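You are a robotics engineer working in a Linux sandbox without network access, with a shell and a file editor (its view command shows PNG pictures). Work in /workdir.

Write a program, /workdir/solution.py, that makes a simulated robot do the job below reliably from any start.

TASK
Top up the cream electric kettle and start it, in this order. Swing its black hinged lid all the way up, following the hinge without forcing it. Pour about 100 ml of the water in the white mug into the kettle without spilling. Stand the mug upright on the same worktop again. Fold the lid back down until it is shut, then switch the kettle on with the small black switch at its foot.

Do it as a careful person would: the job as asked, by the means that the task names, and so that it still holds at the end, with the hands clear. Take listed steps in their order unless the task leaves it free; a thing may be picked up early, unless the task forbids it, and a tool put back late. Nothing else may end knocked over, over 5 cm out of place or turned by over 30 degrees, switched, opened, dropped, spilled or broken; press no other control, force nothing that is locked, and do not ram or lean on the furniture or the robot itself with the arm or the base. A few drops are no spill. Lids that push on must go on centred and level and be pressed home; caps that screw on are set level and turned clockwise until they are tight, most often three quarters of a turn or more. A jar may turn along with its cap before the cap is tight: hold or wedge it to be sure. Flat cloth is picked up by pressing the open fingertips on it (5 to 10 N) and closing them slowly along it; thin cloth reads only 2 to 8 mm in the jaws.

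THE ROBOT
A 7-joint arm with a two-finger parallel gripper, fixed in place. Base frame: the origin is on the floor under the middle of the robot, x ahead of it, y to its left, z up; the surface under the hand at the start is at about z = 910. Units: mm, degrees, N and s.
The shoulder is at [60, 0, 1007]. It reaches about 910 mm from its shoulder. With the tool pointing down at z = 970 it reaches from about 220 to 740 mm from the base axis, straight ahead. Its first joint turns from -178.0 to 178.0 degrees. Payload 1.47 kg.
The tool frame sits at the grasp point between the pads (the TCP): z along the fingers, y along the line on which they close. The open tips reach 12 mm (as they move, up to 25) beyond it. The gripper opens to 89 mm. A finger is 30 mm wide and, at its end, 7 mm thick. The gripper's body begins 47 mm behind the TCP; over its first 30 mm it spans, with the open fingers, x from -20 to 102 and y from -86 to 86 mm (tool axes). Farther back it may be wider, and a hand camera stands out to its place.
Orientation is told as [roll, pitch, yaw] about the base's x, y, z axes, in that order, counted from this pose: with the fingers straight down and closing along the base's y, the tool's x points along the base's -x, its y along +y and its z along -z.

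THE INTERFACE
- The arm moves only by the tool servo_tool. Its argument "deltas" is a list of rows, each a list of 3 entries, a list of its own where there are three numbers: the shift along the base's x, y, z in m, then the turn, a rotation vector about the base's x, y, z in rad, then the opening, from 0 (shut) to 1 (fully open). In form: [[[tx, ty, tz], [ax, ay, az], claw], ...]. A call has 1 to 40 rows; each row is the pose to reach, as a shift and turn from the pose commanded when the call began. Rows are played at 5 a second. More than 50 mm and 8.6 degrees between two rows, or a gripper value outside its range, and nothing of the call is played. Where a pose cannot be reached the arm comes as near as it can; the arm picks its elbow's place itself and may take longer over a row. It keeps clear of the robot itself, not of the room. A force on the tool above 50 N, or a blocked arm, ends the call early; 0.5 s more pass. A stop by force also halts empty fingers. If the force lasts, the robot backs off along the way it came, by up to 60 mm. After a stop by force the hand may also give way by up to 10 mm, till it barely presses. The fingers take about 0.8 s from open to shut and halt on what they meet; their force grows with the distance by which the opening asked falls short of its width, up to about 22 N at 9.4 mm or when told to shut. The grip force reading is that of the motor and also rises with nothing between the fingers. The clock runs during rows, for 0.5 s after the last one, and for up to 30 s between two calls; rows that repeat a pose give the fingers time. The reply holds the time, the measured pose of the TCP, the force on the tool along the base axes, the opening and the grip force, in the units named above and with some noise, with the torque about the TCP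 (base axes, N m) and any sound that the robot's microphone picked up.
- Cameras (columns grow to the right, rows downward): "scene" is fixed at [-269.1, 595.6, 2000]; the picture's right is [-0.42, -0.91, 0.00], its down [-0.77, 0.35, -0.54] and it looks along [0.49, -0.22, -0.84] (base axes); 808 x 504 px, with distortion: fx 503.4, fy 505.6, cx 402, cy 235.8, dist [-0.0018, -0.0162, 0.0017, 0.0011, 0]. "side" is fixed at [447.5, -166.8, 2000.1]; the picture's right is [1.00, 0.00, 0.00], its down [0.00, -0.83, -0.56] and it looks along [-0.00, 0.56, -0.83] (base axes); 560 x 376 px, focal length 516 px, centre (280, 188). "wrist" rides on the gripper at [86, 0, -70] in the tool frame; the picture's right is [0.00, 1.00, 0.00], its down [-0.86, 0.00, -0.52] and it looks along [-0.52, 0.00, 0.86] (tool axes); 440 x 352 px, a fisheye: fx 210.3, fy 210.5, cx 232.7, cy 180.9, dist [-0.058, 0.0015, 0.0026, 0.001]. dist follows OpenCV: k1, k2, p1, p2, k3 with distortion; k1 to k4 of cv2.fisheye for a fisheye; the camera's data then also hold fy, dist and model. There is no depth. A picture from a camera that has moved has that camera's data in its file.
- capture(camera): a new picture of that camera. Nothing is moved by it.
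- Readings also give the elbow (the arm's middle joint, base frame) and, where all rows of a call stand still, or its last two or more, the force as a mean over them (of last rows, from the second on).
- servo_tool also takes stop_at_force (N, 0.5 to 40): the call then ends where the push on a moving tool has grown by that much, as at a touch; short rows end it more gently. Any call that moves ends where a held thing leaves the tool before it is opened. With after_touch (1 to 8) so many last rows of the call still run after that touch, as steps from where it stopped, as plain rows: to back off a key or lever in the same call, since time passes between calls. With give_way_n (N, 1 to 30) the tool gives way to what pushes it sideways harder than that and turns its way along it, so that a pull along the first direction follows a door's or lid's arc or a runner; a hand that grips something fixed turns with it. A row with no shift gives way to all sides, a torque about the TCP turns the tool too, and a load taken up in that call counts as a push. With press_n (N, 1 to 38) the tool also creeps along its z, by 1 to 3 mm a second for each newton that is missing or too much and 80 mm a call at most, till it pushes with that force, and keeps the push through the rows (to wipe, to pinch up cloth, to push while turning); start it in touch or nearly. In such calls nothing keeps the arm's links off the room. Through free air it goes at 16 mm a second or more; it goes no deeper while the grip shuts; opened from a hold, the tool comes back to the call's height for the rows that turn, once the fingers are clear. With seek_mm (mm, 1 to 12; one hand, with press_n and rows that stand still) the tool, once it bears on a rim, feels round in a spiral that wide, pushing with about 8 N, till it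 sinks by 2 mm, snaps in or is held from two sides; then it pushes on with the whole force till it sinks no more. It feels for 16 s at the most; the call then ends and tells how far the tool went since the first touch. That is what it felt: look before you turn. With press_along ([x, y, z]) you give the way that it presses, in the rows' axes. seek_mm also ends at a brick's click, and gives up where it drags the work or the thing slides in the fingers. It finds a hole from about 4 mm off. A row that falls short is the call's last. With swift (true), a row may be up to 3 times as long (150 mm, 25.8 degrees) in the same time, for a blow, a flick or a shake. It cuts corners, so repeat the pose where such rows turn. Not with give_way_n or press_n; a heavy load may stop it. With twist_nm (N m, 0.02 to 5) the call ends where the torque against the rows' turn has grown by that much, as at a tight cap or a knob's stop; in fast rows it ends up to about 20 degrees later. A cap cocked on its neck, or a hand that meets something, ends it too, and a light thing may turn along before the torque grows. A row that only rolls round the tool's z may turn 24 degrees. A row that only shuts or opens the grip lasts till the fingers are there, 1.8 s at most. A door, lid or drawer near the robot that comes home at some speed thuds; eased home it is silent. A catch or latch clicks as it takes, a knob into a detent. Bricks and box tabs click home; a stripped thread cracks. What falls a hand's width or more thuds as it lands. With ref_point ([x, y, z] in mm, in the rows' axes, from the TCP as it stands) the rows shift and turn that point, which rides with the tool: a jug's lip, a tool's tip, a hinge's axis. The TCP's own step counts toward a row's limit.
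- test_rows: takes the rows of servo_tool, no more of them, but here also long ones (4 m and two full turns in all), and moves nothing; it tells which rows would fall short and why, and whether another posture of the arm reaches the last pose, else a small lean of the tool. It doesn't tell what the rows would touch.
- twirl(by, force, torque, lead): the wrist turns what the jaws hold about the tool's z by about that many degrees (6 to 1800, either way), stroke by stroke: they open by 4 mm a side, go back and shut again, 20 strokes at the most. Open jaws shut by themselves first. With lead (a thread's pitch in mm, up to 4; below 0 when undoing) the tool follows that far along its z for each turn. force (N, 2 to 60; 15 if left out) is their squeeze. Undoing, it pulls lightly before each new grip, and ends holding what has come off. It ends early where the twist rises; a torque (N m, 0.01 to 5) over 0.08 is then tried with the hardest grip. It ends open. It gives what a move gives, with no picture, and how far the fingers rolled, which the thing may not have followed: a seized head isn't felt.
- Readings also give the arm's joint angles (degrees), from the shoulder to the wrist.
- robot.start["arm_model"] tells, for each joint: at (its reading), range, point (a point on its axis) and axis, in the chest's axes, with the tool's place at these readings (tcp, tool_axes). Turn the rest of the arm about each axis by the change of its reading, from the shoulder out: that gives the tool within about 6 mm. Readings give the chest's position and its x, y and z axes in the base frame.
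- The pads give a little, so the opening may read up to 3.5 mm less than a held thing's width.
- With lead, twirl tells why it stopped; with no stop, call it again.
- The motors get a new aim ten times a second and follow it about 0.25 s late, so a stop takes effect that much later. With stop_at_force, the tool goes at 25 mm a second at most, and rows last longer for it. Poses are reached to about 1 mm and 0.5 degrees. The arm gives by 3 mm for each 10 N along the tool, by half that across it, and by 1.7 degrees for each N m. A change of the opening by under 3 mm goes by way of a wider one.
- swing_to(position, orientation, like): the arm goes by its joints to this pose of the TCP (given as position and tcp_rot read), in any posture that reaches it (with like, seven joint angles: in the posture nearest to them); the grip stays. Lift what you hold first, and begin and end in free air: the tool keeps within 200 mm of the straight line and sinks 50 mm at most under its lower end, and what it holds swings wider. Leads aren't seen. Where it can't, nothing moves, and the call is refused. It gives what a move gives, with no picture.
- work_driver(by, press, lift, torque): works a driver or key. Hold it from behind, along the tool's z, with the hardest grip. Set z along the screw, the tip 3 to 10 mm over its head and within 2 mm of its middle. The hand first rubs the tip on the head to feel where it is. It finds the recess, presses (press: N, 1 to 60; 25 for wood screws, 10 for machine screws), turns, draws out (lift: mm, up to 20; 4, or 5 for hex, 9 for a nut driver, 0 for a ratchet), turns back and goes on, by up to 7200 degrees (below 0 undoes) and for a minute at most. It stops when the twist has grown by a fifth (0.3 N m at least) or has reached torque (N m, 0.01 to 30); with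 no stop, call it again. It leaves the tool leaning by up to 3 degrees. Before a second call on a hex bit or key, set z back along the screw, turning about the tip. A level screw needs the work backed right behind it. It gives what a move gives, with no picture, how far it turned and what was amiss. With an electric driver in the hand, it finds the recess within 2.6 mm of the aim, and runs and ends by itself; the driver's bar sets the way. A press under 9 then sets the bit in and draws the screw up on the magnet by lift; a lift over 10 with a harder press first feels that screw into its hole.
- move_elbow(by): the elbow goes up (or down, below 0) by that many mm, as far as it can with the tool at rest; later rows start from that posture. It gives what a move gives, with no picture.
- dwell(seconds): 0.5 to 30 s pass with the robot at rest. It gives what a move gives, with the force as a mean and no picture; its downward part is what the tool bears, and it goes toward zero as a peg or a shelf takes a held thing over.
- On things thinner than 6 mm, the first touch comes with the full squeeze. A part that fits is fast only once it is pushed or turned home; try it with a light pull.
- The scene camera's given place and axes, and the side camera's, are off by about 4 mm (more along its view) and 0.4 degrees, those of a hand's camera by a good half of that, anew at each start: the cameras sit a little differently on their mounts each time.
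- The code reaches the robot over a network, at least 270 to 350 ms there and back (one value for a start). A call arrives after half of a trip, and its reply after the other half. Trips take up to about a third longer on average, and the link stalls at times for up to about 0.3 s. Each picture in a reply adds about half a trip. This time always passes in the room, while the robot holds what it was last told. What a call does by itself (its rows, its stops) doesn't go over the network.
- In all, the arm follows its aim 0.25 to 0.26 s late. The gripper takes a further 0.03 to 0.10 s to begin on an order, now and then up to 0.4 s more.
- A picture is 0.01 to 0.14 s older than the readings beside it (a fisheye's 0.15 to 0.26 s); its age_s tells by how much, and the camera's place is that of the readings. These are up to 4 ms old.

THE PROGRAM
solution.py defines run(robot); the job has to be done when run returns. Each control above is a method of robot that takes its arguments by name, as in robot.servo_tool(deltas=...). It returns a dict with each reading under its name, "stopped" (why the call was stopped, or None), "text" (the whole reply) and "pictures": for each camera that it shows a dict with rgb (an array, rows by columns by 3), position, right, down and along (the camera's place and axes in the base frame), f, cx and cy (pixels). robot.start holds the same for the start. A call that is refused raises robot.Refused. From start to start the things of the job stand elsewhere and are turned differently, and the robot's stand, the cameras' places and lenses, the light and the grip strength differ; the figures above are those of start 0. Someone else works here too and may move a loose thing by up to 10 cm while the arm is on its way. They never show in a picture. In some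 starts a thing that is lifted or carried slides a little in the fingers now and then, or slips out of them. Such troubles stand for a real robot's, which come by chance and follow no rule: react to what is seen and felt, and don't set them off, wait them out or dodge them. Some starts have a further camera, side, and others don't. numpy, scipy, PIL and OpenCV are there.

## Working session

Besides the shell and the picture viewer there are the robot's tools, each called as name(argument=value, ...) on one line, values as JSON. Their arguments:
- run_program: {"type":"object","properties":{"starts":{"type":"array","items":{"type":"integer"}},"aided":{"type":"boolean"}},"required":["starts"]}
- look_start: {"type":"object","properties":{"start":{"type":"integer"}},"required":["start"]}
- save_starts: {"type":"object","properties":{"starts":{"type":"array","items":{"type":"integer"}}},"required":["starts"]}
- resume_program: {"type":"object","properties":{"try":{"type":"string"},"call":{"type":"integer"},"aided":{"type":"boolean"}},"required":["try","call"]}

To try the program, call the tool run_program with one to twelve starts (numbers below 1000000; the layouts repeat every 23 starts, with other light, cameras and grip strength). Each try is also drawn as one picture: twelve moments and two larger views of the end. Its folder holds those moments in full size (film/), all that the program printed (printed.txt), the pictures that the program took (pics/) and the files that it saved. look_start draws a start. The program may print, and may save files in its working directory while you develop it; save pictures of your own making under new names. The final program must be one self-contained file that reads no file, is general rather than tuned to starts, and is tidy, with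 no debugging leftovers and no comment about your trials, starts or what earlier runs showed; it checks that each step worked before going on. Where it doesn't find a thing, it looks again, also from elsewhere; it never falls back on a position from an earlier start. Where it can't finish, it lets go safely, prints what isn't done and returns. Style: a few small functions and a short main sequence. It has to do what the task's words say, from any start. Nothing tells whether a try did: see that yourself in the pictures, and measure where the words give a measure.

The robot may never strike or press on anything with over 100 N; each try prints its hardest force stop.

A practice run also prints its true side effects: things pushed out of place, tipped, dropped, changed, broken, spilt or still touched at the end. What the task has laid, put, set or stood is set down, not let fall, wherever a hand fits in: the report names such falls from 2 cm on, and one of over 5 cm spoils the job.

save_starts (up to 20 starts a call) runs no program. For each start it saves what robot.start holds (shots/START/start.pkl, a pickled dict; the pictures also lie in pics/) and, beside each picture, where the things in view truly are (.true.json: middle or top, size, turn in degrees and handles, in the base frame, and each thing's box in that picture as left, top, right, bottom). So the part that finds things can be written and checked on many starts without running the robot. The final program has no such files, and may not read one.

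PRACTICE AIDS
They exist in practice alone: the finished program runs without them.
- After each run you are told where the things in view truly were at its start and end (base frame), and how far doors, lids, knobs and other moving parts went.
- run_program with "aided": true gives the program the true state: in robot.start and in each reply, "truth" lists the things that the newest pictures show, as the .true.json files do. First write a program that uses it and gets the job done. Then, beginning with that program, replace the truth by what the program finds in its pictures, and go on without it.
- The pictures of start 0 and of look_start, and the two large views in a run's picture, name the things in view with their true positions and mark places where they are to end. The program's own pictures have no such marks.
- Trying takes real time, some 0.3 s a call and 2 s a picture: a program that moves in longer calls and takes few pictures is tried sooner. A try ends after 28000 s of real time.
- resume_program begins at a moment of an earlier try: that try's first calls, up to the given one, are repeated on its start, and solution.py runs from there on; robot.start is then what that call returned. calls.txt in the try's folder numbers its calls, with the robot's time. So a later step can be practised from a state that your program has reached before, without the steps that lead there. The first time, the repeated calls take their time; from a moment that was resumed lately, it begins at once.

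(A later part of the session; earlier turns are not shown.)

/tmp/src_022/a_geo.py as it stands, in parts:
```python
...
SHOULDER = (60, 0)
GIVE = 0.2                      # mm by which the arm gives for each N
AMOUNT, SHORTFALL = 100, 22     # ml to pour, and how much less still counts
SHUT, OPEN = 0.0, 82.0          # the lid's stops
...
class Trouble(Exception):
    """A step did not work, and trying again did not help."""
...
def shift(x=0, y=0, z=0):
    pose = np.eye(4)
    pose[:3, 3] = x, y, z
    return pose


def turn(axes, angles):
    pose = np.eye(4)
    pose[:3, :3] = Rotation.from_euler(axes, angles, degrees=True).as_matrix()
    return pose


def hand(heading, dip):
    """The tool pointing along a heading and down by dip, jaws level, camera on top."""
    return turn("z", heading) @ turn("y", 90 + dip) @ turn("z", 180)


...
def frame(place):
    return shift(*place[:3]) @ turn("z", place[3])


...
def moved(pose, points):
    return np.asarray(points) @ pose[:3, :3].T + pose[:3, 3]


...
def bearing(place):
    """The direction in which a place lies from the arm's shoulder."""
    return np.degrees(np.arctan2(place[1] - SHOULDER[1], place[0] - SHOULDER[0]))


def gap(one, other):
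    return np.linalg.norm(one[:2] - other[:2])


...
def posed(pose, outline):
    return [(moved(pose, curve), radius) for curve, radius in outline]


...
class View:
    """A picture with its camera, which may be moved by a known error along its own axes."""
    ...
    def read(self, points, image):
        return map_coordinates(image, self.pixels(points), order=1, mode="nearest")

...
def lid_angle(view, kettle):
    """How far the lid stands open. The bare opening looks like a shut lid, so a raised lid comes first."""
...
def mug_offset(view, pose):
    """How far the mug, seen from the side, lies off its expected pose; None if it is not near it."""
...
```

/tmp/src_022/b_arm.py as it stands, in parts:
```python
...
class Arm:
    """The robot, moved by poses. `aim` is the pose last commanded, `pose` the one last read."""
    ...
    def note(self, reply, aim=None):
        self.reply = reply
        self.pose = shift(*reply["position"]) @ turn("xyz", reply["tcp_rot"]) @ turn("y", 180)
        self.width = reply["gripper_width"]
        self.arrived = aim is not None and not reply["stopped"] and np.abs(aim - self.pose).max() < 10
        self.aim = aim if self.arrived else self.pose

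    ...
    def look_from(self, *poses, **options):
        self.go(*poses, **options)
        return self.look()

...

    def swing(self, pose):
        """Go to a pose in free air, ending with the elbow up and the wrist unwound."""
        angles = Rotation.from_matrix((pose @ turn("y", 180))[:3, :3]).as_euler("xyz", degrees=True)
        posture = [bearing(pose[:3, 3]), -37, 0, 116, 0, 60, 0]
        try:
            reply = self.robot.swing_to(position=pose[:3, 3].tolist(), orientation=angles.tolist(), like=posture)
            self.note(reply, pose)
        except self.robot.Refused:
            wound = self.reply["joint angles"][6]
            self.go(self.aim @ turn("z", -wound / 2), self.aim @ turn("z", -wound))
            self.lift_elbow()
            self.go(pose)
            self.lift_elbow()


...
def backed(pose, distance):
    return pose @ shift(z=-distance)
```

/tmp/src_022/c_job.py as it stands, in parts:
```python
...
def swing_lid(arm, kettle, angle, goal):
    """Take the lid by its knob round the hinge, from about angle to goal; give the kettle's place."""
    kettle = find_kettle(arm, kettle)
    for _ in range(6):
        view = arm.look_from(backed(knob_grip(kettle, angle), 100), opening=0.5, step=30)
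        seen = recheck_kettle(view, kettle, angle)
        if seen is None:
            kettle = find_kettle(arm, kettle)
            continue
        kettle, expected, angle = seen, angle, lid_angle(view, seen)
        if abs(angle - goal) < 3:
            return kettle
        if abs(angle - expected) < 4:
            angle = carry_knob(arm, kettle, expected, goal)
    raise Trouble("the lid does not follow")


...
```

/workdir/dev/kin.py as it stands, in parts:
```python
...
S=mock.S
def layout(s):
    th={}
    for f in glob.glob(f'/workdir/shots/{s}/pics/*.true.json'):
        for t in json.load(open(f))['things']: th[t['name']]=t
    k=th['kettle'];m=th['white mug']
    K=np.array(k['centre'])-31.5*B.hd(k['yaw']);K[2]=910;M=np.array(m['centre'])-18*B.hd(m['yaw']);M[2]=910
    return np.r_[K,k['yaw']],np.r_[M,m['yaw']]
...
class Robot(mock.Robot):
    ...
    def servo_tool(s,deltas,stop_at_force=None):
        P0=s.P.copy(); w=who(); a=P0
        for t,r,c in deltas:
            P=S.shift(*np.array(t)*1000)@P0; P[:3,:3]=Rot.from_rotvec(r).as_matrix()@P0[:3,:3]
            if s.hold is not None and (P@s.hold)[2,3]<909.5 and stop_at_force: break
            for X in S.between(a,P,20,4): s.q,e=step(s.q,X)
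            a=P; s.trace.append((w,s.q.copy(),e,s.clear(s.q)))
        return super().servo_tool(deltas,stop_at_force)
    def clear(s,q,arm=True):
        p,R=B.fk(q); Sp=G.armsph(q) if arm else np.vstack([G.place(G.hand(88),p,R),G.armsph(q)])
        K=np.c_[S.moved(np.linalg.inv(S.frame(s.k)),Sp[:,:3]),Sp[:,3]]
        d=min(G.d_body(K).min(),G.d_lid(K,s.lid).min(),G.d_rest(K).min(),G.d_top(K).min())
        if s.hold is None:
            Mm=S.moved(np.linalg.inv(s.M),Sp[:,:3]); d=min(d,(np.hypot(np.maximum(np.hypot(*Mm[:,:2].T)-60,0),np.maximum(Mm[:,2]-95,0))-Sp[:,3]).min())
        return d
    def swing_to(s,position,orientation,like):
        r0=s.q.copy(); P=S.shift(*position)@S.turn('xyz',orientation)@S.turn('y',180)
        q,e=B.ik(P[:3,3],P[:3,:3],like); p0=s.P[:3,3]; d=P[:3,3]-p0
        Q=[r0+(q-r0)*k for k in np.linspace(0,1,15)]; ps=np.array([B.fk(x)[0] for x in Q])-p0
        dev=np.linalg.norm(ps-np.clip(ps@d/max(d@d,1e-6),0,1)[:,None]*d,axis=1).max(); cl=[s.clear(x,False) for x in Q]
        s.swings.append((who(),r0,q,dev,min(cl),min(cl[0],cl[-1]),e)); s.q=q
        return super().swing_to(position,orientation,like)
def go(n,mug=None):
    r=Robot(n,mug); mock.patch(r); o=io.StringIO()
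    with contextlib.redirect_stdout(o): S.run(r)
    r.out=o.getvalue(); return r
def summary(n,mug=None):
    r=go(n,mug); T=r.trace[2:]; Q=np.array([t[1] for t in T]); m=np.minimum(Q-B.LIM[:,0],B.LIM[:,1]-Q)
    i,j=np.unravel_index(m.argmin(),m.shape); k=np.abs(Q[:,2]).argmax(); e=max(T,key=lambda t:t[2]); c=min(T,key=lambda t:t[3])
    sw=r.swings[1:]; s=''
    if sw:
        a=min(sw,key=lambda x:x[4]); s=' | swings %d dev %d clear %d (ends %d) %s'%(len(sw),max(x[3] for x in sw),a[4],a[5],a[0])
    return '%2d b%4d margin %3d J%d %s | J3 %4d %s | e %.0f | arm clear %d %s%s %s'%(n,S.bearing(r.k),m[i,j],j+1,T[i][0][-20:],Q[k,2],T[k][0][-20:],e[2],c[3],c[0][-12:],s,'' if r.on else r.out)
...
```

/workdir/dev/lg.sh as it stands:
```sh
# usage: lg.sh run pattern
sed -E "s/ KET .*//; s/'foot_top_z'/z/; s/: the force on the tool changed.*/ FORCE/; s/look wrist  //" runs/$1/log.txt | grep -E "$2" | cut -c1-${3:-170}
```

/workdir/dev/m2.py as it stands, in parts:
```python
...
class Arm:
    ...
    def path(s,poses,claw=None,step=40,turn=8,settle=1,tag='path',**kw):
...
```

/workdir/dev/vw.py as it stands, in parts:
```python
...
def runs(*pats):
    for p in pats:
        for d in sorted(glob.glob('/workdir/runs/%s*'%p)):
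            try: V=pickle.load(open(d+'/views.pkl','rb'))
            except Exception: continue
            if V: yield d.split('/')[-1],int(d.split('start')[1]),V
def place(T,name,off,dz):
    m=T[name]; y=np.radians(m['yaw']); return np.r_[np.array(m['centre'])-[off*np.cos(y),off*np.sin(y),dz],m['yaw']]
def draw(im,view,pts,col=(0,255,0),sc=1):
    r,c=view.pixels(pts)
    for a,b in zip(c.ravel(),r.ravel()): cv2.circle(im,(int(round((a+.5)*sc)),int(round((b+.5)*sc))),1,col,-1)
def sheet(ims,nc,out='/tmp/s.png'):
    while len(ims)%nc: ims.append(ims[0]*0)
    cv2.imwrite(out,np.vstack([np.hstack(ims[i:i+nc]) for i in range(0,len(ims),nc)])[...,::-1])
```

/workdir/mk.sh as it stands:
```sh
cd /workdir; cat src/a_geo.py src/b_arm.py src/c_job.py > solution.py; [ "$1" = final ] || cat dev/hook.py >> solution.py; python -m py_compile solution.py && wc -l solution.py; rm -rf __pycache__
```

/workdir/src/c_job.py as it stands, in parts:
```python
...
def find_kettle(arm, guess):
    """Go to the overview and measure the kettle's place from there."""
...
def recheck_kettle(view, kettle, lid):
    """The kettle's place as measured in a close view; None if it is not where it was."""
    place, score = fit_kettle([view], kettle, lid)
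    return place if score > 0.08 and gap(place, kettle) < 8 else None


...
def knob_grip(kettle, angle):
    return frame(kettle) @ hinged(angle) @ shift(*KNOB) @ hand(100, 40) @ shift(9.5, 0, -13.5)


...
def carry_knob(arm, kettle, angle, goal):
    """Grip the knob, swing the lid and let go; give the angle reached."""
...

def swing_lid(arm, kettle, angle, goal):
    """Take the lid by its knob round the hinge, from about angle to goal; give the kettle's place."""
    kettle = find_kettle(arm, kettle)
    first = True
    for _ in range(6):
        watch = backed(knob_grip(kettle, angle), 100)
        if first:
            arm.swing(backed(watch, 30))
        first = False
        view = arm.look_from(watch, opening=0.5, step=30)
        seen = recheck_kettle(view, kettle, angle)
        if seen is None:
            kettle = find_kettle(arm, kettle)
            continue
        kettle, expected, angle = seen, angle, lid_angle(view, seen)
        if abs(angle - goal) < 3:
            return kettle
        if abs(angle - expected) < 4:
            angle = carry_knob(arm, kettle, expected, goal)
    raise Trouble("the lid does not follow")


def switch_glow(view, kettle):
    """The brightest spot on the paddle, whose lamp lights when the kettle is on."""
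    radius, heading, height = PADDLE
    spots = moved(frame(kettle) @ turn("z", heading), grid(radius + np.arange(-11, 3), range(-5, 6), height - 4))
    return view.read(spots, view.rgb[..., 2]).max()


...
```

```bash
cd /workdir && python - <<'E'
p='src/c_job.py'; s=open(p).read()
a=s.index('def swing_lid'); b=s.index('def switch_glow')
s=s[:a]+'''def face_knob(arm, kettle, angle):
    """Find the kettle and come before its knob, first ahead and then round, which keeps the arm untwisted."""
    kettle = find_kettle(arm, kettle)
    arm.go(*[backed(knob_grip(kettle, a), 140) for a in (SHUT, angle)], opening=0.5)
    return kettle


def swing_lid(arm, kettle, angle, goal):
    """Take the lid by its knob round the hinge, from about angle to goal; give the kettle's place."""
    kettle = face_knob(arm, kettle, angle)
    for _ in range(6):
        view = arm.look_from(backed(knob_grip(kettle, angle), 100), step=30)
        seen = recheck_kettle(view, kettle, angle)
        if seen is None:
            kettle = face_knob(arm, kettle, angle)
            continue
        kettle, expected, angle = seen, angle, lid_angle(view, seen)
        if abs(angle - goal) < 3:
            return kettle
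        if abs(angle - expected) < 4:
            angle = carry_knob(arm, kettle, expected, goal)
    raise Trouble("the lid does not follow")


'''+s[b:]
open(p,'w').write(s)
p='dev/kin.py'; s=open(p).read()
s=s.replace("s.clear(s.q)))","s.clear(s.q,'face_knob' not in w)))")
open(p,'w').write(s)
E
sh mk.sh final; time python dev/kin.py 0 23; python - <<'E'
import sys; sys.path.insert(0,'/workdir/dev')
import kin,numpy as np
for n in (0,):
  r=kin.go(n)
  for w in r.swings: print(w[0],w[1].round().astype(int),w[2].round().astype(int),np.round(w[3:]))
E
```

```text
738 solution.py
 0 b  46 margin  35 J4 ready_mug/find_mug | J3  -49 swing_lid | e 0 | arm clear 42 id/face_knob | swings 6 dev 79 clear 46 (ends 57) survey/swing 
 1 b  46 margin  33 J4 ready_mug/find_mug | J3  -49 swing_lid | e 0 | arm clear 42 id/face_knob | swings 6 dev 79 clear 46 (ends 57) survey/swing 
 2 b  42 margin  36 J4 ready_mug/find_mug | J3   39 ready_mug/shift_mug | e 0 | arm clear 42 id/face_knob | swings 6 dev 79 clear 40 (ends 57) survey/swing 
 3 b  46 margin  41 J4 ready_mug/find_mug | J3  -49 swing_lid | e 0 | arm clear 42 id/face_knob | swings 6 dev 79 clear 46 (ends 57) survey/swing 
 4 b  46 margin  27 J4 ready_mug/find_mug | J3 -124 swing_lid | e 0 | arm clear 42 id/face_knob | swings 6 dev 225 clear -6 (ends 78) survey/swing 
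 5 b  46 margin  38 J4 ready_mug/shift_mug | J3  -37 swing_lid | e 0 | arm clear 42 id/face_knob | swings 6 dev 84 clear 41 (ends 57) survey/swing 
 6 b  42 margin  30 J4 pour_from/take_mug | J3  -63 swing_lid/face_knob | e 0 | arm clear 42 id/face_knob | swings 6 dev 73 clear 45 (ends 57) survey/swing 
 7 b  46 margin  28 J4 ready_mug/find_mug | J3  -49 swing_lid | e 0 | arm clear 42 id/face_knob | swings 6 dev 79 clear 46 (ends 57) survey/swing 
 8 b  50 margin  38 J4 ready_mug/find_mug | J3  -37 swing_lid | e 0 | arm clear 42 id/face_knob | swings 6 dev 91 clear 41 (ends 57) survey/swing 
 9 b   2 margin  31 J4 ready_mug/find_mug | J3  -56 swing_lid/carry_knob | e 0 | arm clear 42 id/face_knob | swings 6 dev 78 clear 46 (ends 57) survey/swing 
10 b  46 margin  43 J4 pour_from/take_mug | J3  -49 swing_lid | e 0 | arm clear 42 id/face_knob | swings 6 dev 78 clear 46 (ends 57) survey/swing 
11 b  42 margin  46 J4 top_up | J3  -37 swing_lid | e 0 | arm clear 42 id/face_knob | swings 6 dev 79 clear 40 (ends 57) survey/swing 
12 b  46 margin  34 J1 swing_lid | J3 -124 swing_lid | e 0 | arm clear 42 id/face_knob | swings 6 dev 231 clear -6 (ends 78) survey/swing 
13 b  50 margin  42 J4 ready_mug/find_mug | J3  -37 swing_lid | e 0 | arm clear 42 id/face_knob | swings 6 dev 91 clear 41 (ends 57) survey/swing 
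14 b  50 margin  45 J4 ready_mug/find_mug | J3  -52 swing_lid | e 0 | arm clear 42 id/face_knob | swings 6 dev 84 clear 45 (ends 57) survey/swing 
15 b  42 margin  38 J4 top_up | J3  -46 swing_lid | e 0 | arm clear 42 id/face_knob | swings 6 dev 74 clear 44 (ends 57) survey/swing 
16 b  51 margin  16 J1 swing_lid | J3 -125 swing_lid | e 0 | arm clear 42 id/face_knob | swings 6 dev 207 clear -19 (ends 78) survey/swing 
17 b  50 margin  32 J4 ready_mug/find_mug | J3  -52 swing_lid | e 0 | arm clear 42 id/face_knob | swings 6 dev 84 clear 45 (ends 57) survey/swing 
18 b  42 margin  34 J4 ready_mug/shift_mug | J3  -37 swing_lid | e 0 | arm clear 42 id/face_knob | swings 6 dev 79 clear 40 (ends 57) survey/swing 
19 b  46 margin  43 J4 pour_from/take_mug | J3  -49 swing_lid | e 0 | arm clear 42 id/face_knob | swings 6 dev 79 clear 46 (ends 57) survey/swing 
20 b  42 margin  37 J7 ready_mug/shift_mug | J3  -46 swing_lid | e 0 | arm clear 42 id/face_knob | swings 6 dev 74 clear 44 (ends 57) survey/swing 
21 b  46 margin  43 J4 ready_mug/find_mug | J3  -49 swing_lid | e 0 | arm clear 42 id/face_knob | swings 6 dev 78 clear 46 (ends 57) survey/swing 
22 b  46 margin  34 J4 ready_mug/find_mug | J3 -124 swing_lid | e 0 | arm clear 42 id/face_knob | swings 6 dev 231 clear -6 (ends 78) survey/swing 
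get_ready/swing [  54  -13    1   64    0  128 -125] [ 46 -34   2 114  -1  57   3] [ 10. 236. 236.   0.]
survey/swing [ 46 -34   2 114  -1  57   3] [ 46 -34   2 114  -1  57   3] [  0. 236. 236.   0.]
survey/swing [ 18  10  -7 103 100  77 -37] [ 46 -34   2 114  -1  57   3] [79. 46. 57.  0.]
survey/swing [ 57   9  -5  70   1 101  23] [ 46 -34   2 114  -1  57   3] [13. 89. 89.  0.]
survey/swing [64  2 -9 86  0 92 10] [ 46 -34   2 114  -1  57   3] [ 13. 110. 110.   0.]
survey/swing [ 95  -9 -46 104   1  32  -9] [ 46 -34   2 114  -1  57   3] [15. 79. 79.  0.]
switch_on/swing [ 72 -17 -40 122  26  43 -60] [ 46 -34   2 114  -1  57   3] [11. 97. 97.  0.]
real	0m32.543s
user	1m0.097s
sys	0m0.295s
```

```bash
cd /workdir && python - <<'E'
import sys; sys.path.insert(0,'/workdir/dev')
import kin,numpy as np,itertools
for n in (4,16):
  r=kin.go(n); print(n,r.k,np.hypot(r.k[0]-60,r.k[1]))
  for w,g in itertools.groupby(r.trace,key=lambda t:t[0]):
    g=list(g)
    if 'lid' in w or 'knob' in w or 'switch' in w: print('  ',w,g[-1][1].round().astype(int))
print(sorted((round(np.hypot(k[0]-60,k[1])),round(kin.S.bearing(k)),round(k[3]-kin.S.bearing(k)),n) for n in range(23) for k in [kin.layout(n)[0]]))
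E
```

```text
4 [496.73 465.27 910.   -45.  ] 638.129678329228
   swing_lid/face_knob [ 55 -21  -8 114   7  37 -13]
   swing_lid [ 56 -16  -9 114   9  32 -14]
   swing_lid/carry_knob [ 58  -1 -10 109  15  23 -19]
   carry_knob/follow_hinge [ 41   9 -23 105 106  72 -37]
   swing_lid/carry_knob [ 39   7 -24 108 105  75 -38]
   swing_lid [ 35   3 -28 113  98  81 -38]
   swing_lid/face_knob [ 79   7 -81 114 100  92 -38]
   swing_lid [ 81  10 -78 113 104  89 -37]
   swing_lid/carry_knob [ 81  20 -71 106 115  83 -34]
   carry_knob/follow_hinge [ 127   39 -102  104   74   49  -52]
   swing_lid/carry_knob [ 132   39 -109  106   72   51  -51]
   swing_lid [ 142   41 -124  109   69   59  -49]
   switch_on [ 71 -30 -39 130  14  43 -52]
   switch_on/press_paddle [ 95 -12 -57 131  37  26 -70]
   switch_on [ 72 -30 -40 130  13  43 -51]
16 [460.73 500.27 910.   -45.  ] 640.9800113863234
   swing_lid/face_knob [ 56 -21  -4 114   2  36  -4]
   swing_lid [ 56 -15  -4 114   3  31  -5]
   swing_lid/carry_knob [ 57   0  -5 109   6  22  -7]
   carry_knob/follow_hinge [ 44   6 -18 109 108  66 -40]
   swing_lid/carry_knob [ 42   3 -20 113 106  68 -40]
   swing_lid [ 38  -3 -24 118  99  74 -40]
   swing_lid/face_knob [ 93 -24 -73 121  83  58 -40]
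   swing_lid [101 -19 -77 118  88  57 -41]
   swing_lid/carry_knob [ 138  -19 -100  108   94   47  -43]
   carry_knob/follow_hinge [136  25 -95 105  52  33 -37]
   swing_lid/carry_knob [ 146   26 -106  107   51   36  -37]
   swing_lid [ 159   32 -125  110   53   46  -37]
   switch_on [ 74 -32 -35 134  10  39 -43]
   switch_on/press_paddle [ 98 -13 -54 134  32  21 -60]
   switch_on [ 75 -33 -35 134   9  39 -43]
[(637, 47, -92, 12), (637, 47, -92, 22), (638, 42, -87, 6), (638, 47, -92, 4), (641, 51, -96, 16), (671, 2, -92, 9), (688, 43, -88, 15), (688, 43, -88, 20), (688, 47, -92, 0), (688, 47, -92, 1), (688, 47, -92, 3), (688, 47, -92, 7), (688, 47, -92, 10), (688, 47, -92, 19), (688, 47, -92, 21), (691, 51, -96, 14), (691, 51, -96, 17), (738, 47, -92, 5), (739, 43, -88, 2), (739, 43, -88, 11), (739, 43, -88, 18), (741, 50, -95, 8), (741, 50, -95, 13)]
```

```bash
cd /workdir && cp src/c_job.py /tmp/c_job_B.py && cat > dev/k2.py <<'E'
import sys; sys.path.insert(0,'/workdir/dev')
import kin,numpy as np
from multiprocessing import Pool
S=kin.S
def mk(like):
    def swing(self,pose):
        angles = S.Rotation.from_matrix((pose @ S.turn("y", 180))[:3, :3]).as_euler("xyz", degrees=True)
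        self.note(self.robot.swing_to(position=pose[:3, 3].tolist(), orientation=angles.tolist(), like=[S.bearing(pose[:3,3])+like[0],*like[1:]]),pose)
    S.Arm.swing=swing
def f(a):
    mk(a[0]); r=kin.go(a[1]); return kin.summary(a[1])+str(r.swings[0][2].round().astype(int))
if __name__=='__main__':
  for like in ([-60,-45,50,114,30,70,-20],[-120,45,130,114,-35,70,25],[-100,55,120,114,-45,80,35]):
    print(like)
    with Pool() as p: print('\n'.join(p.map(f,[(like,n) for n in (0,4,6,9,13,16,18)])))
E
python dev/k2.py
```

```text
[-60, -45, 50, 114, 30, 70, -20]
 0 b  46 margin  37 J4 ready_mug/find_mug | J3  122 pour_from/pour | e 0 | arm clear 42 id/face_knob | swings 6 dev 195 clear -3 (ends 57) find_mug/survey [ -7 -44  30 112  38  68 -24]
 4 b  46 margin  29 J4 ready_mug/find_mug | J3   80 pour_from/stand_mug | e 0 | arm clear 42 id/face_knob | swings 6 dev 65 clear 36 (ends 57) find_mug/survey [ -3 -51  23 117  37  72 -25]
 6 b  42 margin  25 J4 top_up | J3   79 pour_from/stand_mug | e 0 | arm clear 42 id/face_knob | swings 6 dev 58 clear 38 (ends 57) find_mug/survey [ -7 -48  20 117  38  73 -33]
 9 b   2 margin  34 J4 ready_mug/find_mug | J3  102 swing_lid | e 5 | arm clear 42 id/face_knob | swings 6 dev 202 clear -5 (ends 57) find_mug/survey [-50 -46  28 114  37  69 -24]
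13 b  50 margin  26 J3 ry_knob/follow_hinge | J3  148 ry_knob/follow_hinge | e 5 | arm clear 42 id/face_knob | swings 6 dev 153 clear 16 (ends 57) find_mug/survey [-11 -38  41 105  36  64 -16]
16 b  51 margin  34 J4 ready_mug/find_mug | J3   80 pour_from/stand_mug | e 0 | arm clear 42 id/face_knob | swings 6 dev 76 clear 33 (ends 57) find_mug/survey [  1 -52  27 116  36  71 -18]
18 b  42 margin  31 J4 ready_mug/shift_mug | J3  134 ready_mug/shift_mug | e 0 | arm clear 42 id/face_knob | swings 6 dev 123 clear 10 (ends 57) find_mug/survey [-16 -34  36 105  38  65 -29]
[-120, 45, 130, 114, -35, 70, 25]
 0 b  46 margin  19 J3 ready_mug/find_mug | J3  155 ready_mug/find_mug | e 0 | arm clear 42 id/face_knob | swings 6 dev 64 clear 57 (ends 57) find_mug/survey [-76  43 151 112 -41  70  31]
 4 b  46 margin   5 J3 ready_mug/find_mug | J3  169 ready_mug/find_mug | e 0 | arm clear 42 id/face_knob | swings 6 dev 53 clear 57 (ends 57) find_mug/survey [-81  49 158 116 -40  74  33]
 6 b  42 margin  18 J3 ready_mug/find_mug | J3  156 ready_mug/find_mug | e 0 | arm clear 42 id/face_knob | swings 6 dev 56 clear 57 (ends 57) find_mug/survey [-85  52 155 117 -39  73  26]
 9 b   2 margin  12 J3 ready_mug/find_mug | J3  162 ready_mug/find_mug | e 0 | arm clear 42 id/face_knob | swings 6 dev 59 clear 57 (ends 57) find_mug/survey [-122   45  154  113  -41   72   33]
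13 b  50 margin  27 J3 ready_mug/find_mug | J3  147 ready_mug/find_mug | e 0 | arm clear 42 id/face_knob | swings 6 dev 77 clear 57 (ends 57) find_mug/survey [-67  32 144 104 -41  67  35]
16 b  51 margin  10 J3 ready_mug/find_mug | J3  164 ready_mug/find_mug | e 0 | arm clear 42 id/face_knob | swings 6 dev 49 clear 57 (ends 57) find_mug/survey [-76  46 160 115 -41  75  40]
18 b  42 margin  31 J4 ready_mug/shift_mug | J3  140 ready_mug/find_mug | e 0 | arm clear 42 id/face_knob | swings 6 dev 80 clear 57 (ends 57) find_mug/survey [-74  38 140 105 -40  65  23]
[-100, 55, 120, 114, -45, 80, 35]
 0 b  46 margin  20 J2 swing_lid/face_knob | J3  149 ready_mug/shift_mug | e 0 | arm clear 42 id/face_knob | swings 6 dev 50 clear 57 (ends 57) find_mug/survey [-60  49 147 110 -53  79  39]
 4 b  46 margin  12 J3 ready_mug/find_mug | J3  162 ready_mug/find_mug | e 0 | arm clear 42 id/face_knob | swings 6 dev 43 clear 57 (ends 57) find_mug/survey [-65  54 155 115 -51  83  40]
 6 b  42 margin  16 J2 swing_lid/face_knob | J3  152 find_kettle/survey | e 0 | arm clear 42 id/face_knob | swings 6 dev 47 clear 57 (ends 57) find_mug/survey [-70  57 153 115 -50  82  33]
 9 b   2 margin  18 J2 swing_lid/face_knob | J3  155 ready_mug/find_mug | e 0 | arm clear 42 id/face_knob | swings 6 dev 46 clear 57 (ends 57) find_mug/survey [-106   51  150  112  -52   81   40]
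13 b  50 margin  24 J2 swing_lid/face_knob | J3  141 ready_mug/shift_mug | e 0 | arm clear 42 id/face_knob | swings 6 dev 51 clear 57 (ends 57) find_mug/survey [-49  41 138 103 -55  76  42]
16 b  51 margin  16 J2 swing_lid/face_knob | J3  157 ready_mug/find_mug | e 0 | arm clear 42 id/face_knob | swings 6 dev 38 clear 57 (ends 57) find_mug/survey [-59  50 156 114 -52  84  47]
18 b  42 margin  23 J2 swing_lid/face_knob | J3  137 find_kettle/survey | e 0 | arm clear 42 id/face_knob | swings 6 dev 60 clear 57 (ends 57) find_mug/survey [-58  47 137 104 -54  75  31]
```

```bash
cd /workdir && python - <<'E'
p='src/c_job.py'; s=open(p).read()
s=s.replace('''    """Find the kettle and come before its knob, first ahead and then round, which keeps the arm untwisted."""
    kettle = find_kettle(arm, kettle)
    arm.go(*[backed(knob_grip(kettle, a), 140) for a in (SHUT, angle)], opening=0.5)
''','''    """Find the kettle, and come before its knob in a posture from which the arm can follow the hinge."""
    kettle = find_kettle(arm, kettle)
    arm.swing(backed(knob_grip(kettle, angle), 120), AHEAD + (ASIDE - AHEAD) * angle / OPEN)
''').replace("arm.look_from(backed(knob_grip(kettle, angle), 100), step=30)","arm.look_from(backed(knob_grip(kettle, angle), 100), opening=0.5, step=30)")
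open(p,'w').write(s)
p='src/b_arm.py'; s=open(p).read()
s=s.replace('''    def swing(self, pose):
        """Go to a pose in free air, ending with the elbow up and the wrist unwound."""
''','''    def swing(self, pose, posture=AHEAD):
        """Go to a pose in free air, ending in about that posture."""
''').replace('''        posture = [bearing(pose[:3, 3]), -37, 0, 116, 0, 60, 0]
''','''        like = [posture[0] + bearing(pose[:3, 3]), *posture[1:].tolist()]
''').replace("like=posture)","like=like)")
open(p,'w').write(s)
p='src/a_geo.py'; s=open(p).read()
s=s.replace('''GIVE = 0.2 ''','''AHEAD = np.array([0, -37, 0, 116, 0, 60, 0])    # postures with the elbow up; the first joint is
ASIDE = np.array([-26, 5, 0, 105, 98, 80, -38])     # counted from the tool's bearing
GIVE = 0.2 ''')
open(p,'w').write(s)
E
sh mk.sh final; time python dev/kin.py 0 23; python - <<'E'
import sys; sys.path.insert(0,'/workdir/dev')
import kin,numpy as np
for n in (4,18):
  r=kin.go(n)
  for w in r.swings: print(w[0],w[1].round().astype(int),w[2].round().astype(int),np.round(w[3:]))
E
```

```text
740 solution.py
 0 b  46 margin  35 J4 ready_mug/find_mug | J3  -43 switch_on | e 0 | arm clear 120 press_paddle | swings 8 dev 84 clear 46 (ends 57) survey/swing 
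 1 b  46 margin  33 J4 ready_mug/find_mug | J3  -43 switch_on | e 0 | arm clear 120 press_paddle | swings 8 dev 84 clear 46 (ends 57) survey/swing 
 2 b  42 margin  36 J4 ready_mug/find_mug | J3   39 ready_mug/shift_mug | e 0 | arm clear 120 press_paddle | swings 8 dev 77 clear 41 (ends 57) survey/swing 
 3 b  46 margin  41 J4 ready_mug/find_mug | J3  -43 switch_on | e 0 | arm clear 120 press_paddle | swings 8 dev 84 clear 46 (ends 57) survey/swing 
 4 b  46 margin  27 J4 ready_mug/find_mug | J3  -63 itch_on/press_paddle | e 0 | arm clear 119 press_paddle | swings 8 dev 89 clear 45 (ends 57) survey/swing 
 5 b  46 margin  38 J4 ready_mug/shift_mug | J3  -31 switch_on | e 0 | arm clear 119 press_paddle | swings 8 dev 82 clear 42 (ends 57) survey/swing 
 6 b  42 margin  30 J4 pour_from/take_mug | J3  -60 itch_on/press_paddle | e 0 | arm clear 121 press_paddle | swings 8 dev 85 clear 45 (ends 57) survey/swing 
 7 b  46 margin  28 J4 ready_mug/find_mug | J3  -43 switch_on | e 0 | arm clear 120 press_paddle | swings 8 dev 84 clear 46 (ends 57) survey/swing 
 8 b  50 margin  38 J4 ready_mug/find_mug | J3  -28 switch_on | e 0 | arm clear 119 press_paddle | swings 8 dev 88 clear 43 (ends 57) survey/swing 
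 9 b   2 margin  31 J4 ready_mug/find_mug | J3  -49 itch_on/press_paddle | e 0 | arm clear 120 press_paddle | swings 8 dev 86 clear 46 (ends 57) survey/swing 
10 b  46 margin  43 J4 pour_from/take_mug | J3  -43 switch_on | e 0 | arm clear 120 press_paddle | swings 8 dev 84 clear 46 (ends 57) survey/swing 
11 b  42 margin  46 J4 top_up | J3  -33 switch_on | e 0 | arm clear 120 follow_hinge | swings 8 dev 77 clear 41 (ends 57) survey/swing 
12 b  46 margin  36 J4 pour_from/take_mug | J3  -63 itch_on/press_paddle | e 0 | arm clear 119 press_paddle | swings 8 dev 89 clear 45 (ends 57) survey/swing 
13 b  50 margin  42 J4 ready_mug/find_mug | J3  -28 switch_on | e 0 | arm clear 119 press_paddle | swings 8 dev 88 clear 43 (ends 57) survey/swing 
14 b  50 margin  45 J4 ready_mug/find_mug | J3  -41 switch_on | e 0 | arm clear 119 press_paddle | swings 8 dev 87 clear 45 (ends 57) survey/swing 
15 b  42 margin  38 J4 top_up | J3  -44 switch_on | e 0 | arm clear 121 press_paddle | swings 8 dev 81 clear 44 (ends 57) survey/swing 
16 b  51 margin  31 J4 ready_mug/find_mug | J3  -61 itch_on/press_paddle | e 0 | arm clear 118 press_paddle | swings 8 dev 92 clear 44 (ends 57) survey/swing 
17 b  50 margin  32 J4 ready_mug/find_mug | J3  -41 switch_on | e 0 | arm clear 119 press_paddle | swings 8 dev 87 clear 45 (ends 57) survey/swing 
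18 b  42 margin  34 J4 ready_mug/shift_mug | J3  -33 switch_on | e 0 | arm clear 118 follow_hinge | swings 8 dev 77 clear 41 (ends 57) survey/swing 
19 b  46 margin  43 J4 pour_from/take_mug | J3  -43 switch_on | e 0 | arm clear 120 press_paddle | swings 8 dev 84 clear 46 (ends 57) survey/swing 
20 b  42 margin  37 J7 ready_mug/shift_mug | J3  -44 switch_on | e 0 | arm clear 121 press_paddle | swings 8 dev 81 clear 44 (ends 57) survey/swing 
21 b  46 margin  43 J4 ready_mug/find_mug | J3  -43 switch_on | e 0 | arm clear 120 press_paddle | swings 8 dev 84 clear 46 (ends 57) survey/swing 
22 b  46 margin  34 J4 ready_mug/find_mug | J3  -63 itch_on/press_paddle | e 0 | arm clear 119 press_paddle | swings 8 dev 89 clear 45 (ends 57) survey/swing 
get_ready/swing [  70  -11   -1   62    0  128 -110] [ 46 -42   2 119  -1  61   3] [ 21. 236. 236.   0.]
survey/swing [ 46 -42   2 119  -1  61   3] [ 46 -42   2 119  -1  61   3] [  0. 236. 236.   0.]
face_knob/swing [ 46 -42   2 119  -1  61   3] [ 54 -18  -8 114   8  35 -14] [ 9. 96. 96.  0.]
survey/swing [ 34   3 -27 113  98  81 -38] [ 46 -42   2 119  -1  61   3] [76. 46. 57.  0.]
survey/swing [ 32  -3  21  84   1  99 -12] [ 46 -42   2 119  -1  61   3] [  9. 113. 113.   0.]
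survey/swing [64 -8 -7 97 -1 91 12] [ 46 -42   2 119  -1  61   3] [ 11. 110. 110.   0.]
face_knob/swing [ 46 -42   2 119  -1  61   3] [  4   2   1 113  96  83 -38] [89. 55. 74.  0.]
survey/swing [ 28 -16  15 113  22  34 -24] [ 46 -42   2 119  -1  61   3] [20. 79. 79.  0.]
switch_on/swing [ 72 -30 -40 130  13  43 -51] [ 46 -42   2 119  -1  61   3] [16. 97. 97.  0.]
get_ready/swing [ 76  -8   5  60   1 128 -99] [ 44 -24  -2 108   2  55  -4] [ 55. 236. 236.   0.]
survey/swing [ 44 -24  -2 108   2  55  -4] [ 44 -24  -2 108   2  55  -4] [  0. 236. 236.   0.]
face_knob/swing [ 44 -24  -2 108   2  55  -4] [ 51   2 -12  93  20  38 -26] [ 8. 96. 96.  0.]
survey/swing [  6  24   6  85  95  76 -33] [ 44 -24  -2 108   2  55  -4] [78. 42. 57.  0.]
survey/swing [  35   22   19   53   -7  106 -114] [ 44 -24  -2 108   2  55  -4] [ 24. 115. 115.   0.]
survey/swing [ 58  12 -12  73   2  95   2] [ 44 -24  -2 108   2  55  -4] [ 14. 110. 110.   0.]
face_knob/swing [ 44 -24  -2 108   2  55  -4] [  6  23   3  86  96  78 -33] [77. 53. 74.  0.]
survey/swing [ 53   5 -14  92  22  37 -27] [ 44 -24  -2 108   2  55  -4] [ 9. 79. 79.  0.]
switch_on/swing [ 55   0 -33 106  42  53 -73] [ 44 -24  -2 108   2  55  -4] [ 9. 96. 96.  0.]
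real	0m42.977s
user	1m16.774s
sys	0m0.359s
```

```bash
cd /workdir && cat dev/vw.py; sh dev/lg.sh 022_start111 "HELD|mug_offset" 400 | sed -E 's/ e \[.*HELD/ HELD/' | cut -c1-110; cat > dev/k3.py <<'E'
import sys; sys.path.insert(0,'/workdir/dev')
import kin,numpy as np
from multiprocessing import Pool
S=kin.S
def f(i):
    rng=np.random.default_rng(i)
    def mug(k,m):
        while 1:
            a=rng.uniform(0,6.3); d=rng.uniform(0,100); p=m+[d*np.cos(a),d*np.sin(a),0,rng.uniform(-180,180)]
            loc=S.moved(np.linalg.inv(S.frame(k)),p[:3])
            if S.gap(p,k)>190 and loc[1]>-350: return p
    return kin.summary(i%23,mug)
if __name__=='__main__':
    with Pool() as p: R=p.map(f,range(92))
    import re
    g=lambda pat,l:int(re.search(pat,l)[1])
    print('\n'.join(sorted(R,key=lambda l:g(r'margin +(-?\d+)',l))[:6])); print()
    print('\n'.join(sorted(R,key=lambda l:g(r'dev \d+ clear (-?\d+)',l))[:5])); print()
    print('\n'.join(sorted(R,key=lambda l:-abs(g(r'\| J3 +(-?\d+)',l)))[:4])); print([l for l in R if 'Not' in l])
E
time python dev/k3.py
```

```text
import sys,glob,pickle; sys.path.insert(0,'/workdir/dev'); sys.path.insert(0,'/workdir')
import numpy as np, cv2, solution as S, geo
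np.set_printoptions(precision=1,suppress=True,linewidth=170)
LAY=geo.layouts()
def runs(*pats):
    for p in pats:
        for d in sorted(glob.glob('/workdir/runs/%s*'%p)):
            try: V=pickle.load(open(d+'/views.pkl','rb'))
            except Exception: continue
            if V: yield d.split('/')[-1],int(d.split('start')[1]),V
def place(T,name,off,dz):
    m=T[name]; y=np.radians(m['yaw']); return np.r_[np.array(m['centre'])-[off*np.cos(y),off*np.sin(y),dz],m['yaw']]
def draw(im,view,pts,col=(0,255,0),sc=1):
    r,c=view.pixels(pts)
    for a,b in zip(c.ravel(),r.ravel()): cv2.circle(im,(int(round((a+.5)*sc)),int(round((b+.5)*sc))),1,col,-1)
def sheet(ims,nc,out='/tmp/s.png'):
    while len(ims)%nc: ims.append(ims[0]*0)
    cv2.imwrite(out,np.vstack([np.hstack(ims[i:i+nc]) for i in range(0,len(ims),nc)])[...,::-1])
#37 take_mug/grip 70.2 HELD [16.4 9.0 27.0] tilt 0 z [910.0, 1005.0]
#38 take_mug/carry 72.0 HELD [16.5 9.3 27.1] tilt 0 z [929.0, 1024.0]
#39 shift_mug/carry 79.6 HELD [17.3 7.8 30.4] tilt 1 z [924.0, 1021.0]
     mug_offset -> [0.8 0.6 2.6]
#57 take_mug/grip 114.7 HELD [6.2 7.0 31.9] tilt 0 z [910.0, 1005.0]
#58 take_mug/carry 116.5 HELD [5.6 7.8 32.0] tilt 0 z [928.0, 1023.0]
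#59 pour_from/carry 120.3 HELD [5.7 8.1 31.4] tilt 0 z [1109.0, 1204.0]
#60 HELD [5.7 8.1 31.4] tilt 0 z [1109.0, 1204.0]  MUG [355.4 397.0 1110.0] 30.0 in tool [5.7 8.1 31.4] {'tilt
     mug_offset -> [-0.7 1.5 -1.0]
#61 pour/carry 126.4 HELD [5.7 7.4 39.4] tilt 45 z [1116.0, 1246.0]
#62 HELD [6.4 7.1 38.7] tilt 45 z [1116.0, 1246.0]  MUG [509.2 565.2 1134.0] 9.0 in tool [6.4 7.1 38.7] {'tilt
     mug_offset -> [4.1 2.5 -5.8]
#63 pour/carry 128.2 HELD [5.9 7.1 39.4] tilt 45 z [1122.0, 1252.0]
#64 pour/load 144.0 HELD [5.8 7.2 39.3] tilt 45 z [1122.0, 1252.0]
#65 pour/carry 147.5 HELD [6.0 7.4 42.4] tilt 45 z [1122.0, 1254.0]
#66 pour/load 149.3 HELD [6.1 7.4 42.4] tilt 45 z [1122.0, 1254.0]
#67 pour/load 165.1 HELD [6.1 7.4 42.4] tilt 45 z [1122.0, 1254.0]
#68 stand_mug/carry 167.9 HELD [6.6 7.3 42.5] tilt 27 z [1133.0, 1265.0]
#69 HELD [6.6 7.3 42.5] tilt 27 z [1134.0, 1265.0]  MUG [425.2 513.5 1152.0] 21.0 in tool [6.6 7.3 42.5] {'til
     mug_offset -> [4.9 2.3 -5.2]
#70 stand_mug/carry 171.7 HELD [6.2 7.6 42.3] tilt 7 z [1105.0, 1217.0]
#71 HELD [6.2 7.6 42.3] tilt 7 z [1105.0, 1217.0]  MUG [353.6 396.7 1114.0] 31.0 in tool [6.2 7.6 42.3] {'tilt
     mug_offset -> [-0.0 0.6 0.0]
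#72 stand_mug/carry 175.8 HELD [6.4 7.2 41.8] tilt 7 z [935.0, 1048.0]
#73 HELD [6.4 7.2 41.8] tilt 7 z [936.0, 1048.0]  MUG [354.6 394.7 945.0] 31.0 in tool [6.4 7.2 41.8] {'tilt':
     mug_offset -> [-2.3 -0.4 2.7]
     mug_offset -> [0.5 -1.2 0.5]
11 b  42 margin   0 J4 ready_mug/shift_mug | J3  -33 switch_on | e 504 | arm clear -216 ug/shift_mug | swings 8 dev 77 clear 41 (ends 57) survey/swing 
 4 b  46 margin  28 J4 ready_mug/find_mug | J3  -63 itch_on/press_paddle | e 0 | arm clear 119 press_paddle | swings 8 dev 89 clear 45 (ends 57) survey/swing 
18 b  42 margin  28 J4 ready_mug/shift_mug | J3  -33 switch_on | e 99 | arm clear 110 follow_hinge | swings 8 dev 77 clear 41 (ends 57) survey/swing 
 4 b  46 margin  28 J4 ready_mug/find_mug | J3  -63 itch_on/press_paddle | e 0 | arm clear 119 press_paddle | swings 8 dev 89 clear 45 (ends 57) survey/swing 
 4 b  46 margin  29 J4 ready_mug/find_mug | J3  -63 itch_on/press_paddle | e 0 | arm clear 119 press_paddle | swings 8 dev 89 clear 45 (ends 57) survey/swing 
16 b  51 margin  29 J4 ready_mug/find_mug | J3  -61 itch_on/press_paddle | e 0 | arm clear 118 press_paddle | swings 8 dev 92 clear 44 (ends 57) survey/swing 

 2 b  42 margin  38 J4 ready_mug/find_mug | J3  -33 switch_on | e 0 | arm clear 120 press_paddle | swings 8 dev 77 clear 41 (ends 57) survey/swing 
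11 b  42 margin  46 J4 top_up | J3  -33 switch_on | e 0 | arm clear 118 follow_hinge | swings 8 dev 77 clear 41 (ends 57) survey/swing 
18 b  42 margin  46 J4 top_up | J3  -33 switch_on | e 0 | arm clear 120 press_paddle | swings 8 dev 77 clear 41 (ends 57) survey/swing 
 2 b  42 margin  36 J4 ready_mug/find_mug | J3  -33 switch_on | e 0 | arm clear 120 press_paddle | swings 8 dev 77 clear 41 (ends 57) survey/swing 
11 b  42 margin   0 J4 ready_mug/shift_mug | J3  -33 switch_on | e 504 | arm clear -216 ug/shift_mug | swings 8 dev 77 clear 41 (ends 57) survey/swing 

 4 b  46 margin  29 J4 ready_mug/find_mug | J3  -63 itch_on/press_paddle | e 0 | arm clear 119 press_paddle | swings 8 dev 89 clear 45 (ends 57) survey/swing 
12 b  46 margin  36 J4 pour_from/take_mug | J3  -63 itch_on/press_paddle | e 0 | arm clear 119 press_paddle | swings 8 dev 89 clear 45 (ends 57) survey/swing 
22 b  46 margin  35 J4 ready_mug/find_mug | J3  -63 itch_on/press_paddle | e 0 | arm clear 119 press_paddle | swings 8 dev 89 clear 45 (ends 57) survey/swing 
 4 b  46 margin  31 J4 ready_mug/find_mug | J3  -63 itch_on/press_paddle | e 0 | arm clear 119 press_paddle | swings 8 dev 89 clear 45 (ends 57) survey/swing 
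[]
real	2m53.207s
user	5m7.826s
sys	0m0.938s
```

```bash
cd /workdir && cat > dev/b9.py <<'E'
from vw import *
ims=[]
for name,st,V in runs('022_start109','022_start111','022_start113'):
    for n,who,pose,err,shot,T in V:
        if 'check_hold' in who and n in (55,57,64,62,69,71) and len(ims)<6:
            v=S.View(shot,err); exp=pose@np.linalg.inv(S.SIDE_GRIP); off=S.mug_offset(v,exp); print(name,n,who,off)
            im=cv2.resize(shot['rgb'],None,fx=1.5,fy=1.5,interpolation=cv2.INTER_CUBIC)
            for P,col in ((exp,(0,255,0)),(S.shift(*off)@exp,(255,0,0))):
                for c,r in S.posed(P,S.MUG_SIDE):
                    m=(c[1:]+c[:-1])/2; out=np.cross(c[1:]-c[:-1],v.eye-m); out/=np.linalg.norm(out,axis=1,keepdims=True)
                    draw(im,v,m+r*out,col,1.5)
            ims.append(im)
sheet(ims,3)
E
cd dev && python b9.py; cd ..; python - <<'E'
import sys; sys.path.insert(0,'/workdir/dev')
import kin,numpy as np,base as B
S=kin.S
print(sorted(round(np.hypot(m[0]-60,m[1])) for n in range(23) for k,m in [kin.layout(n)]))
for z in (983,1038,1100,1150,1198):
  for r in range(500,800,10):
    P=S.shift(60+r,0,z)@S.hand(0,90); q,e=B.ik(P[:3,3],P[:3,:3],[0,30,0,70,0,80,0],200)
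    if e>1: print(z,'reach',r-10); break
E
```

```text
[307, 323, 358, 359, 362, 374, 388, 393, 404, 419, 442, 444, 451, 454, 455, 465, 470, 495, 498, 527, 529, 550, 552]
983 reach 680
1038 reach 660
1100 reach 630
1150 reach 590
1198 reach 550Traceback (most recent call last):
  File "/workdir/dev/b9.py", line 1, in <module>
    from vw import *
  File "/workdir/dev/vw.py", line 4, in <module>
    LAY=geo.layouts()
  File "/workdir/dev/geo.py", line 45, in layouts
    k=th['kettle'];m=th['white mug']
      ~~^^^^^^^^^^
KeyError: 'kettle'
```

View /tmp/s.png

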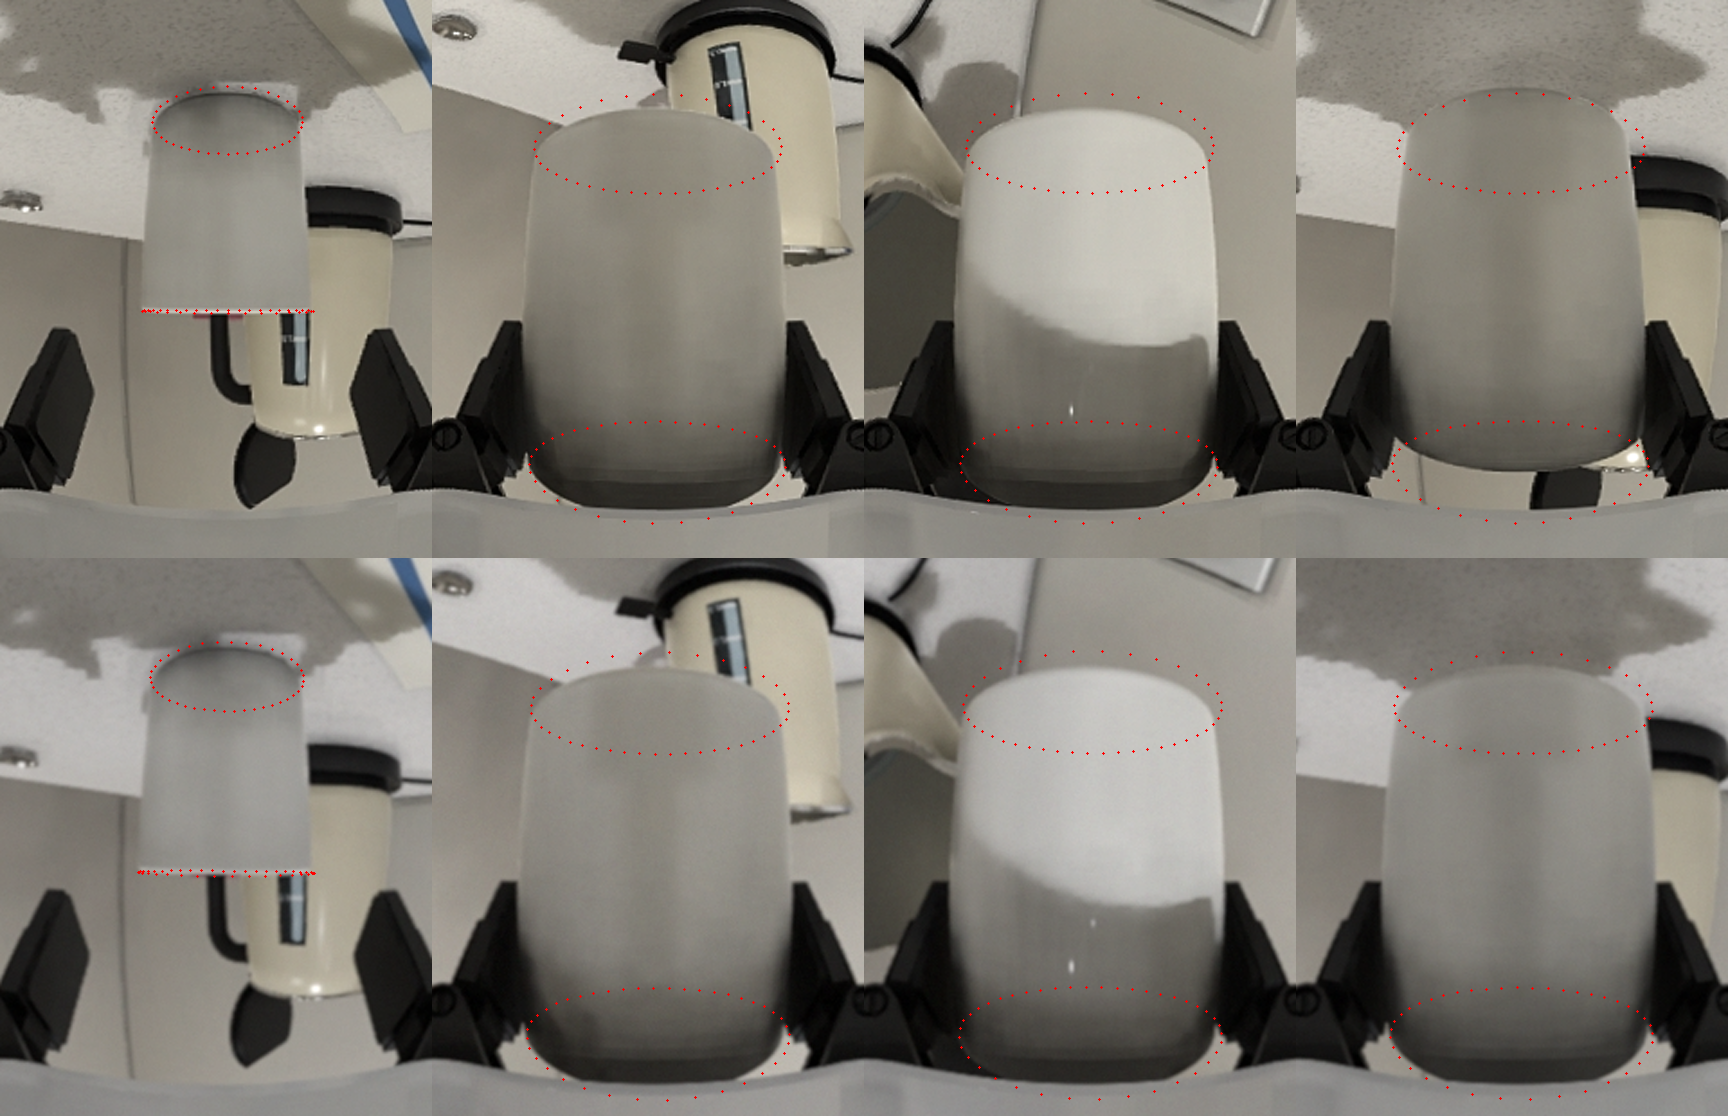

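```bash
cd /workdir && python dev/b9.py
```

```text
022_start109 55 pour_from/check_hold [-0.4 -1.7 -2.5]
022_start109 57 pour/check_hold [-0.6  0.1 -1.5]
022_start109 64 stand_mug/check_hold [ 0.6 -0.6 -2.1]
022_start111 62 pour/check_hold [ 5.5  5.5 -7.1]
022_start111 69 stand_mug/check_hold [ 6.7  5.  -8.9]
022_start111 71 stand_mug/check_hold [ 8.5  1.8 -8.9]
```

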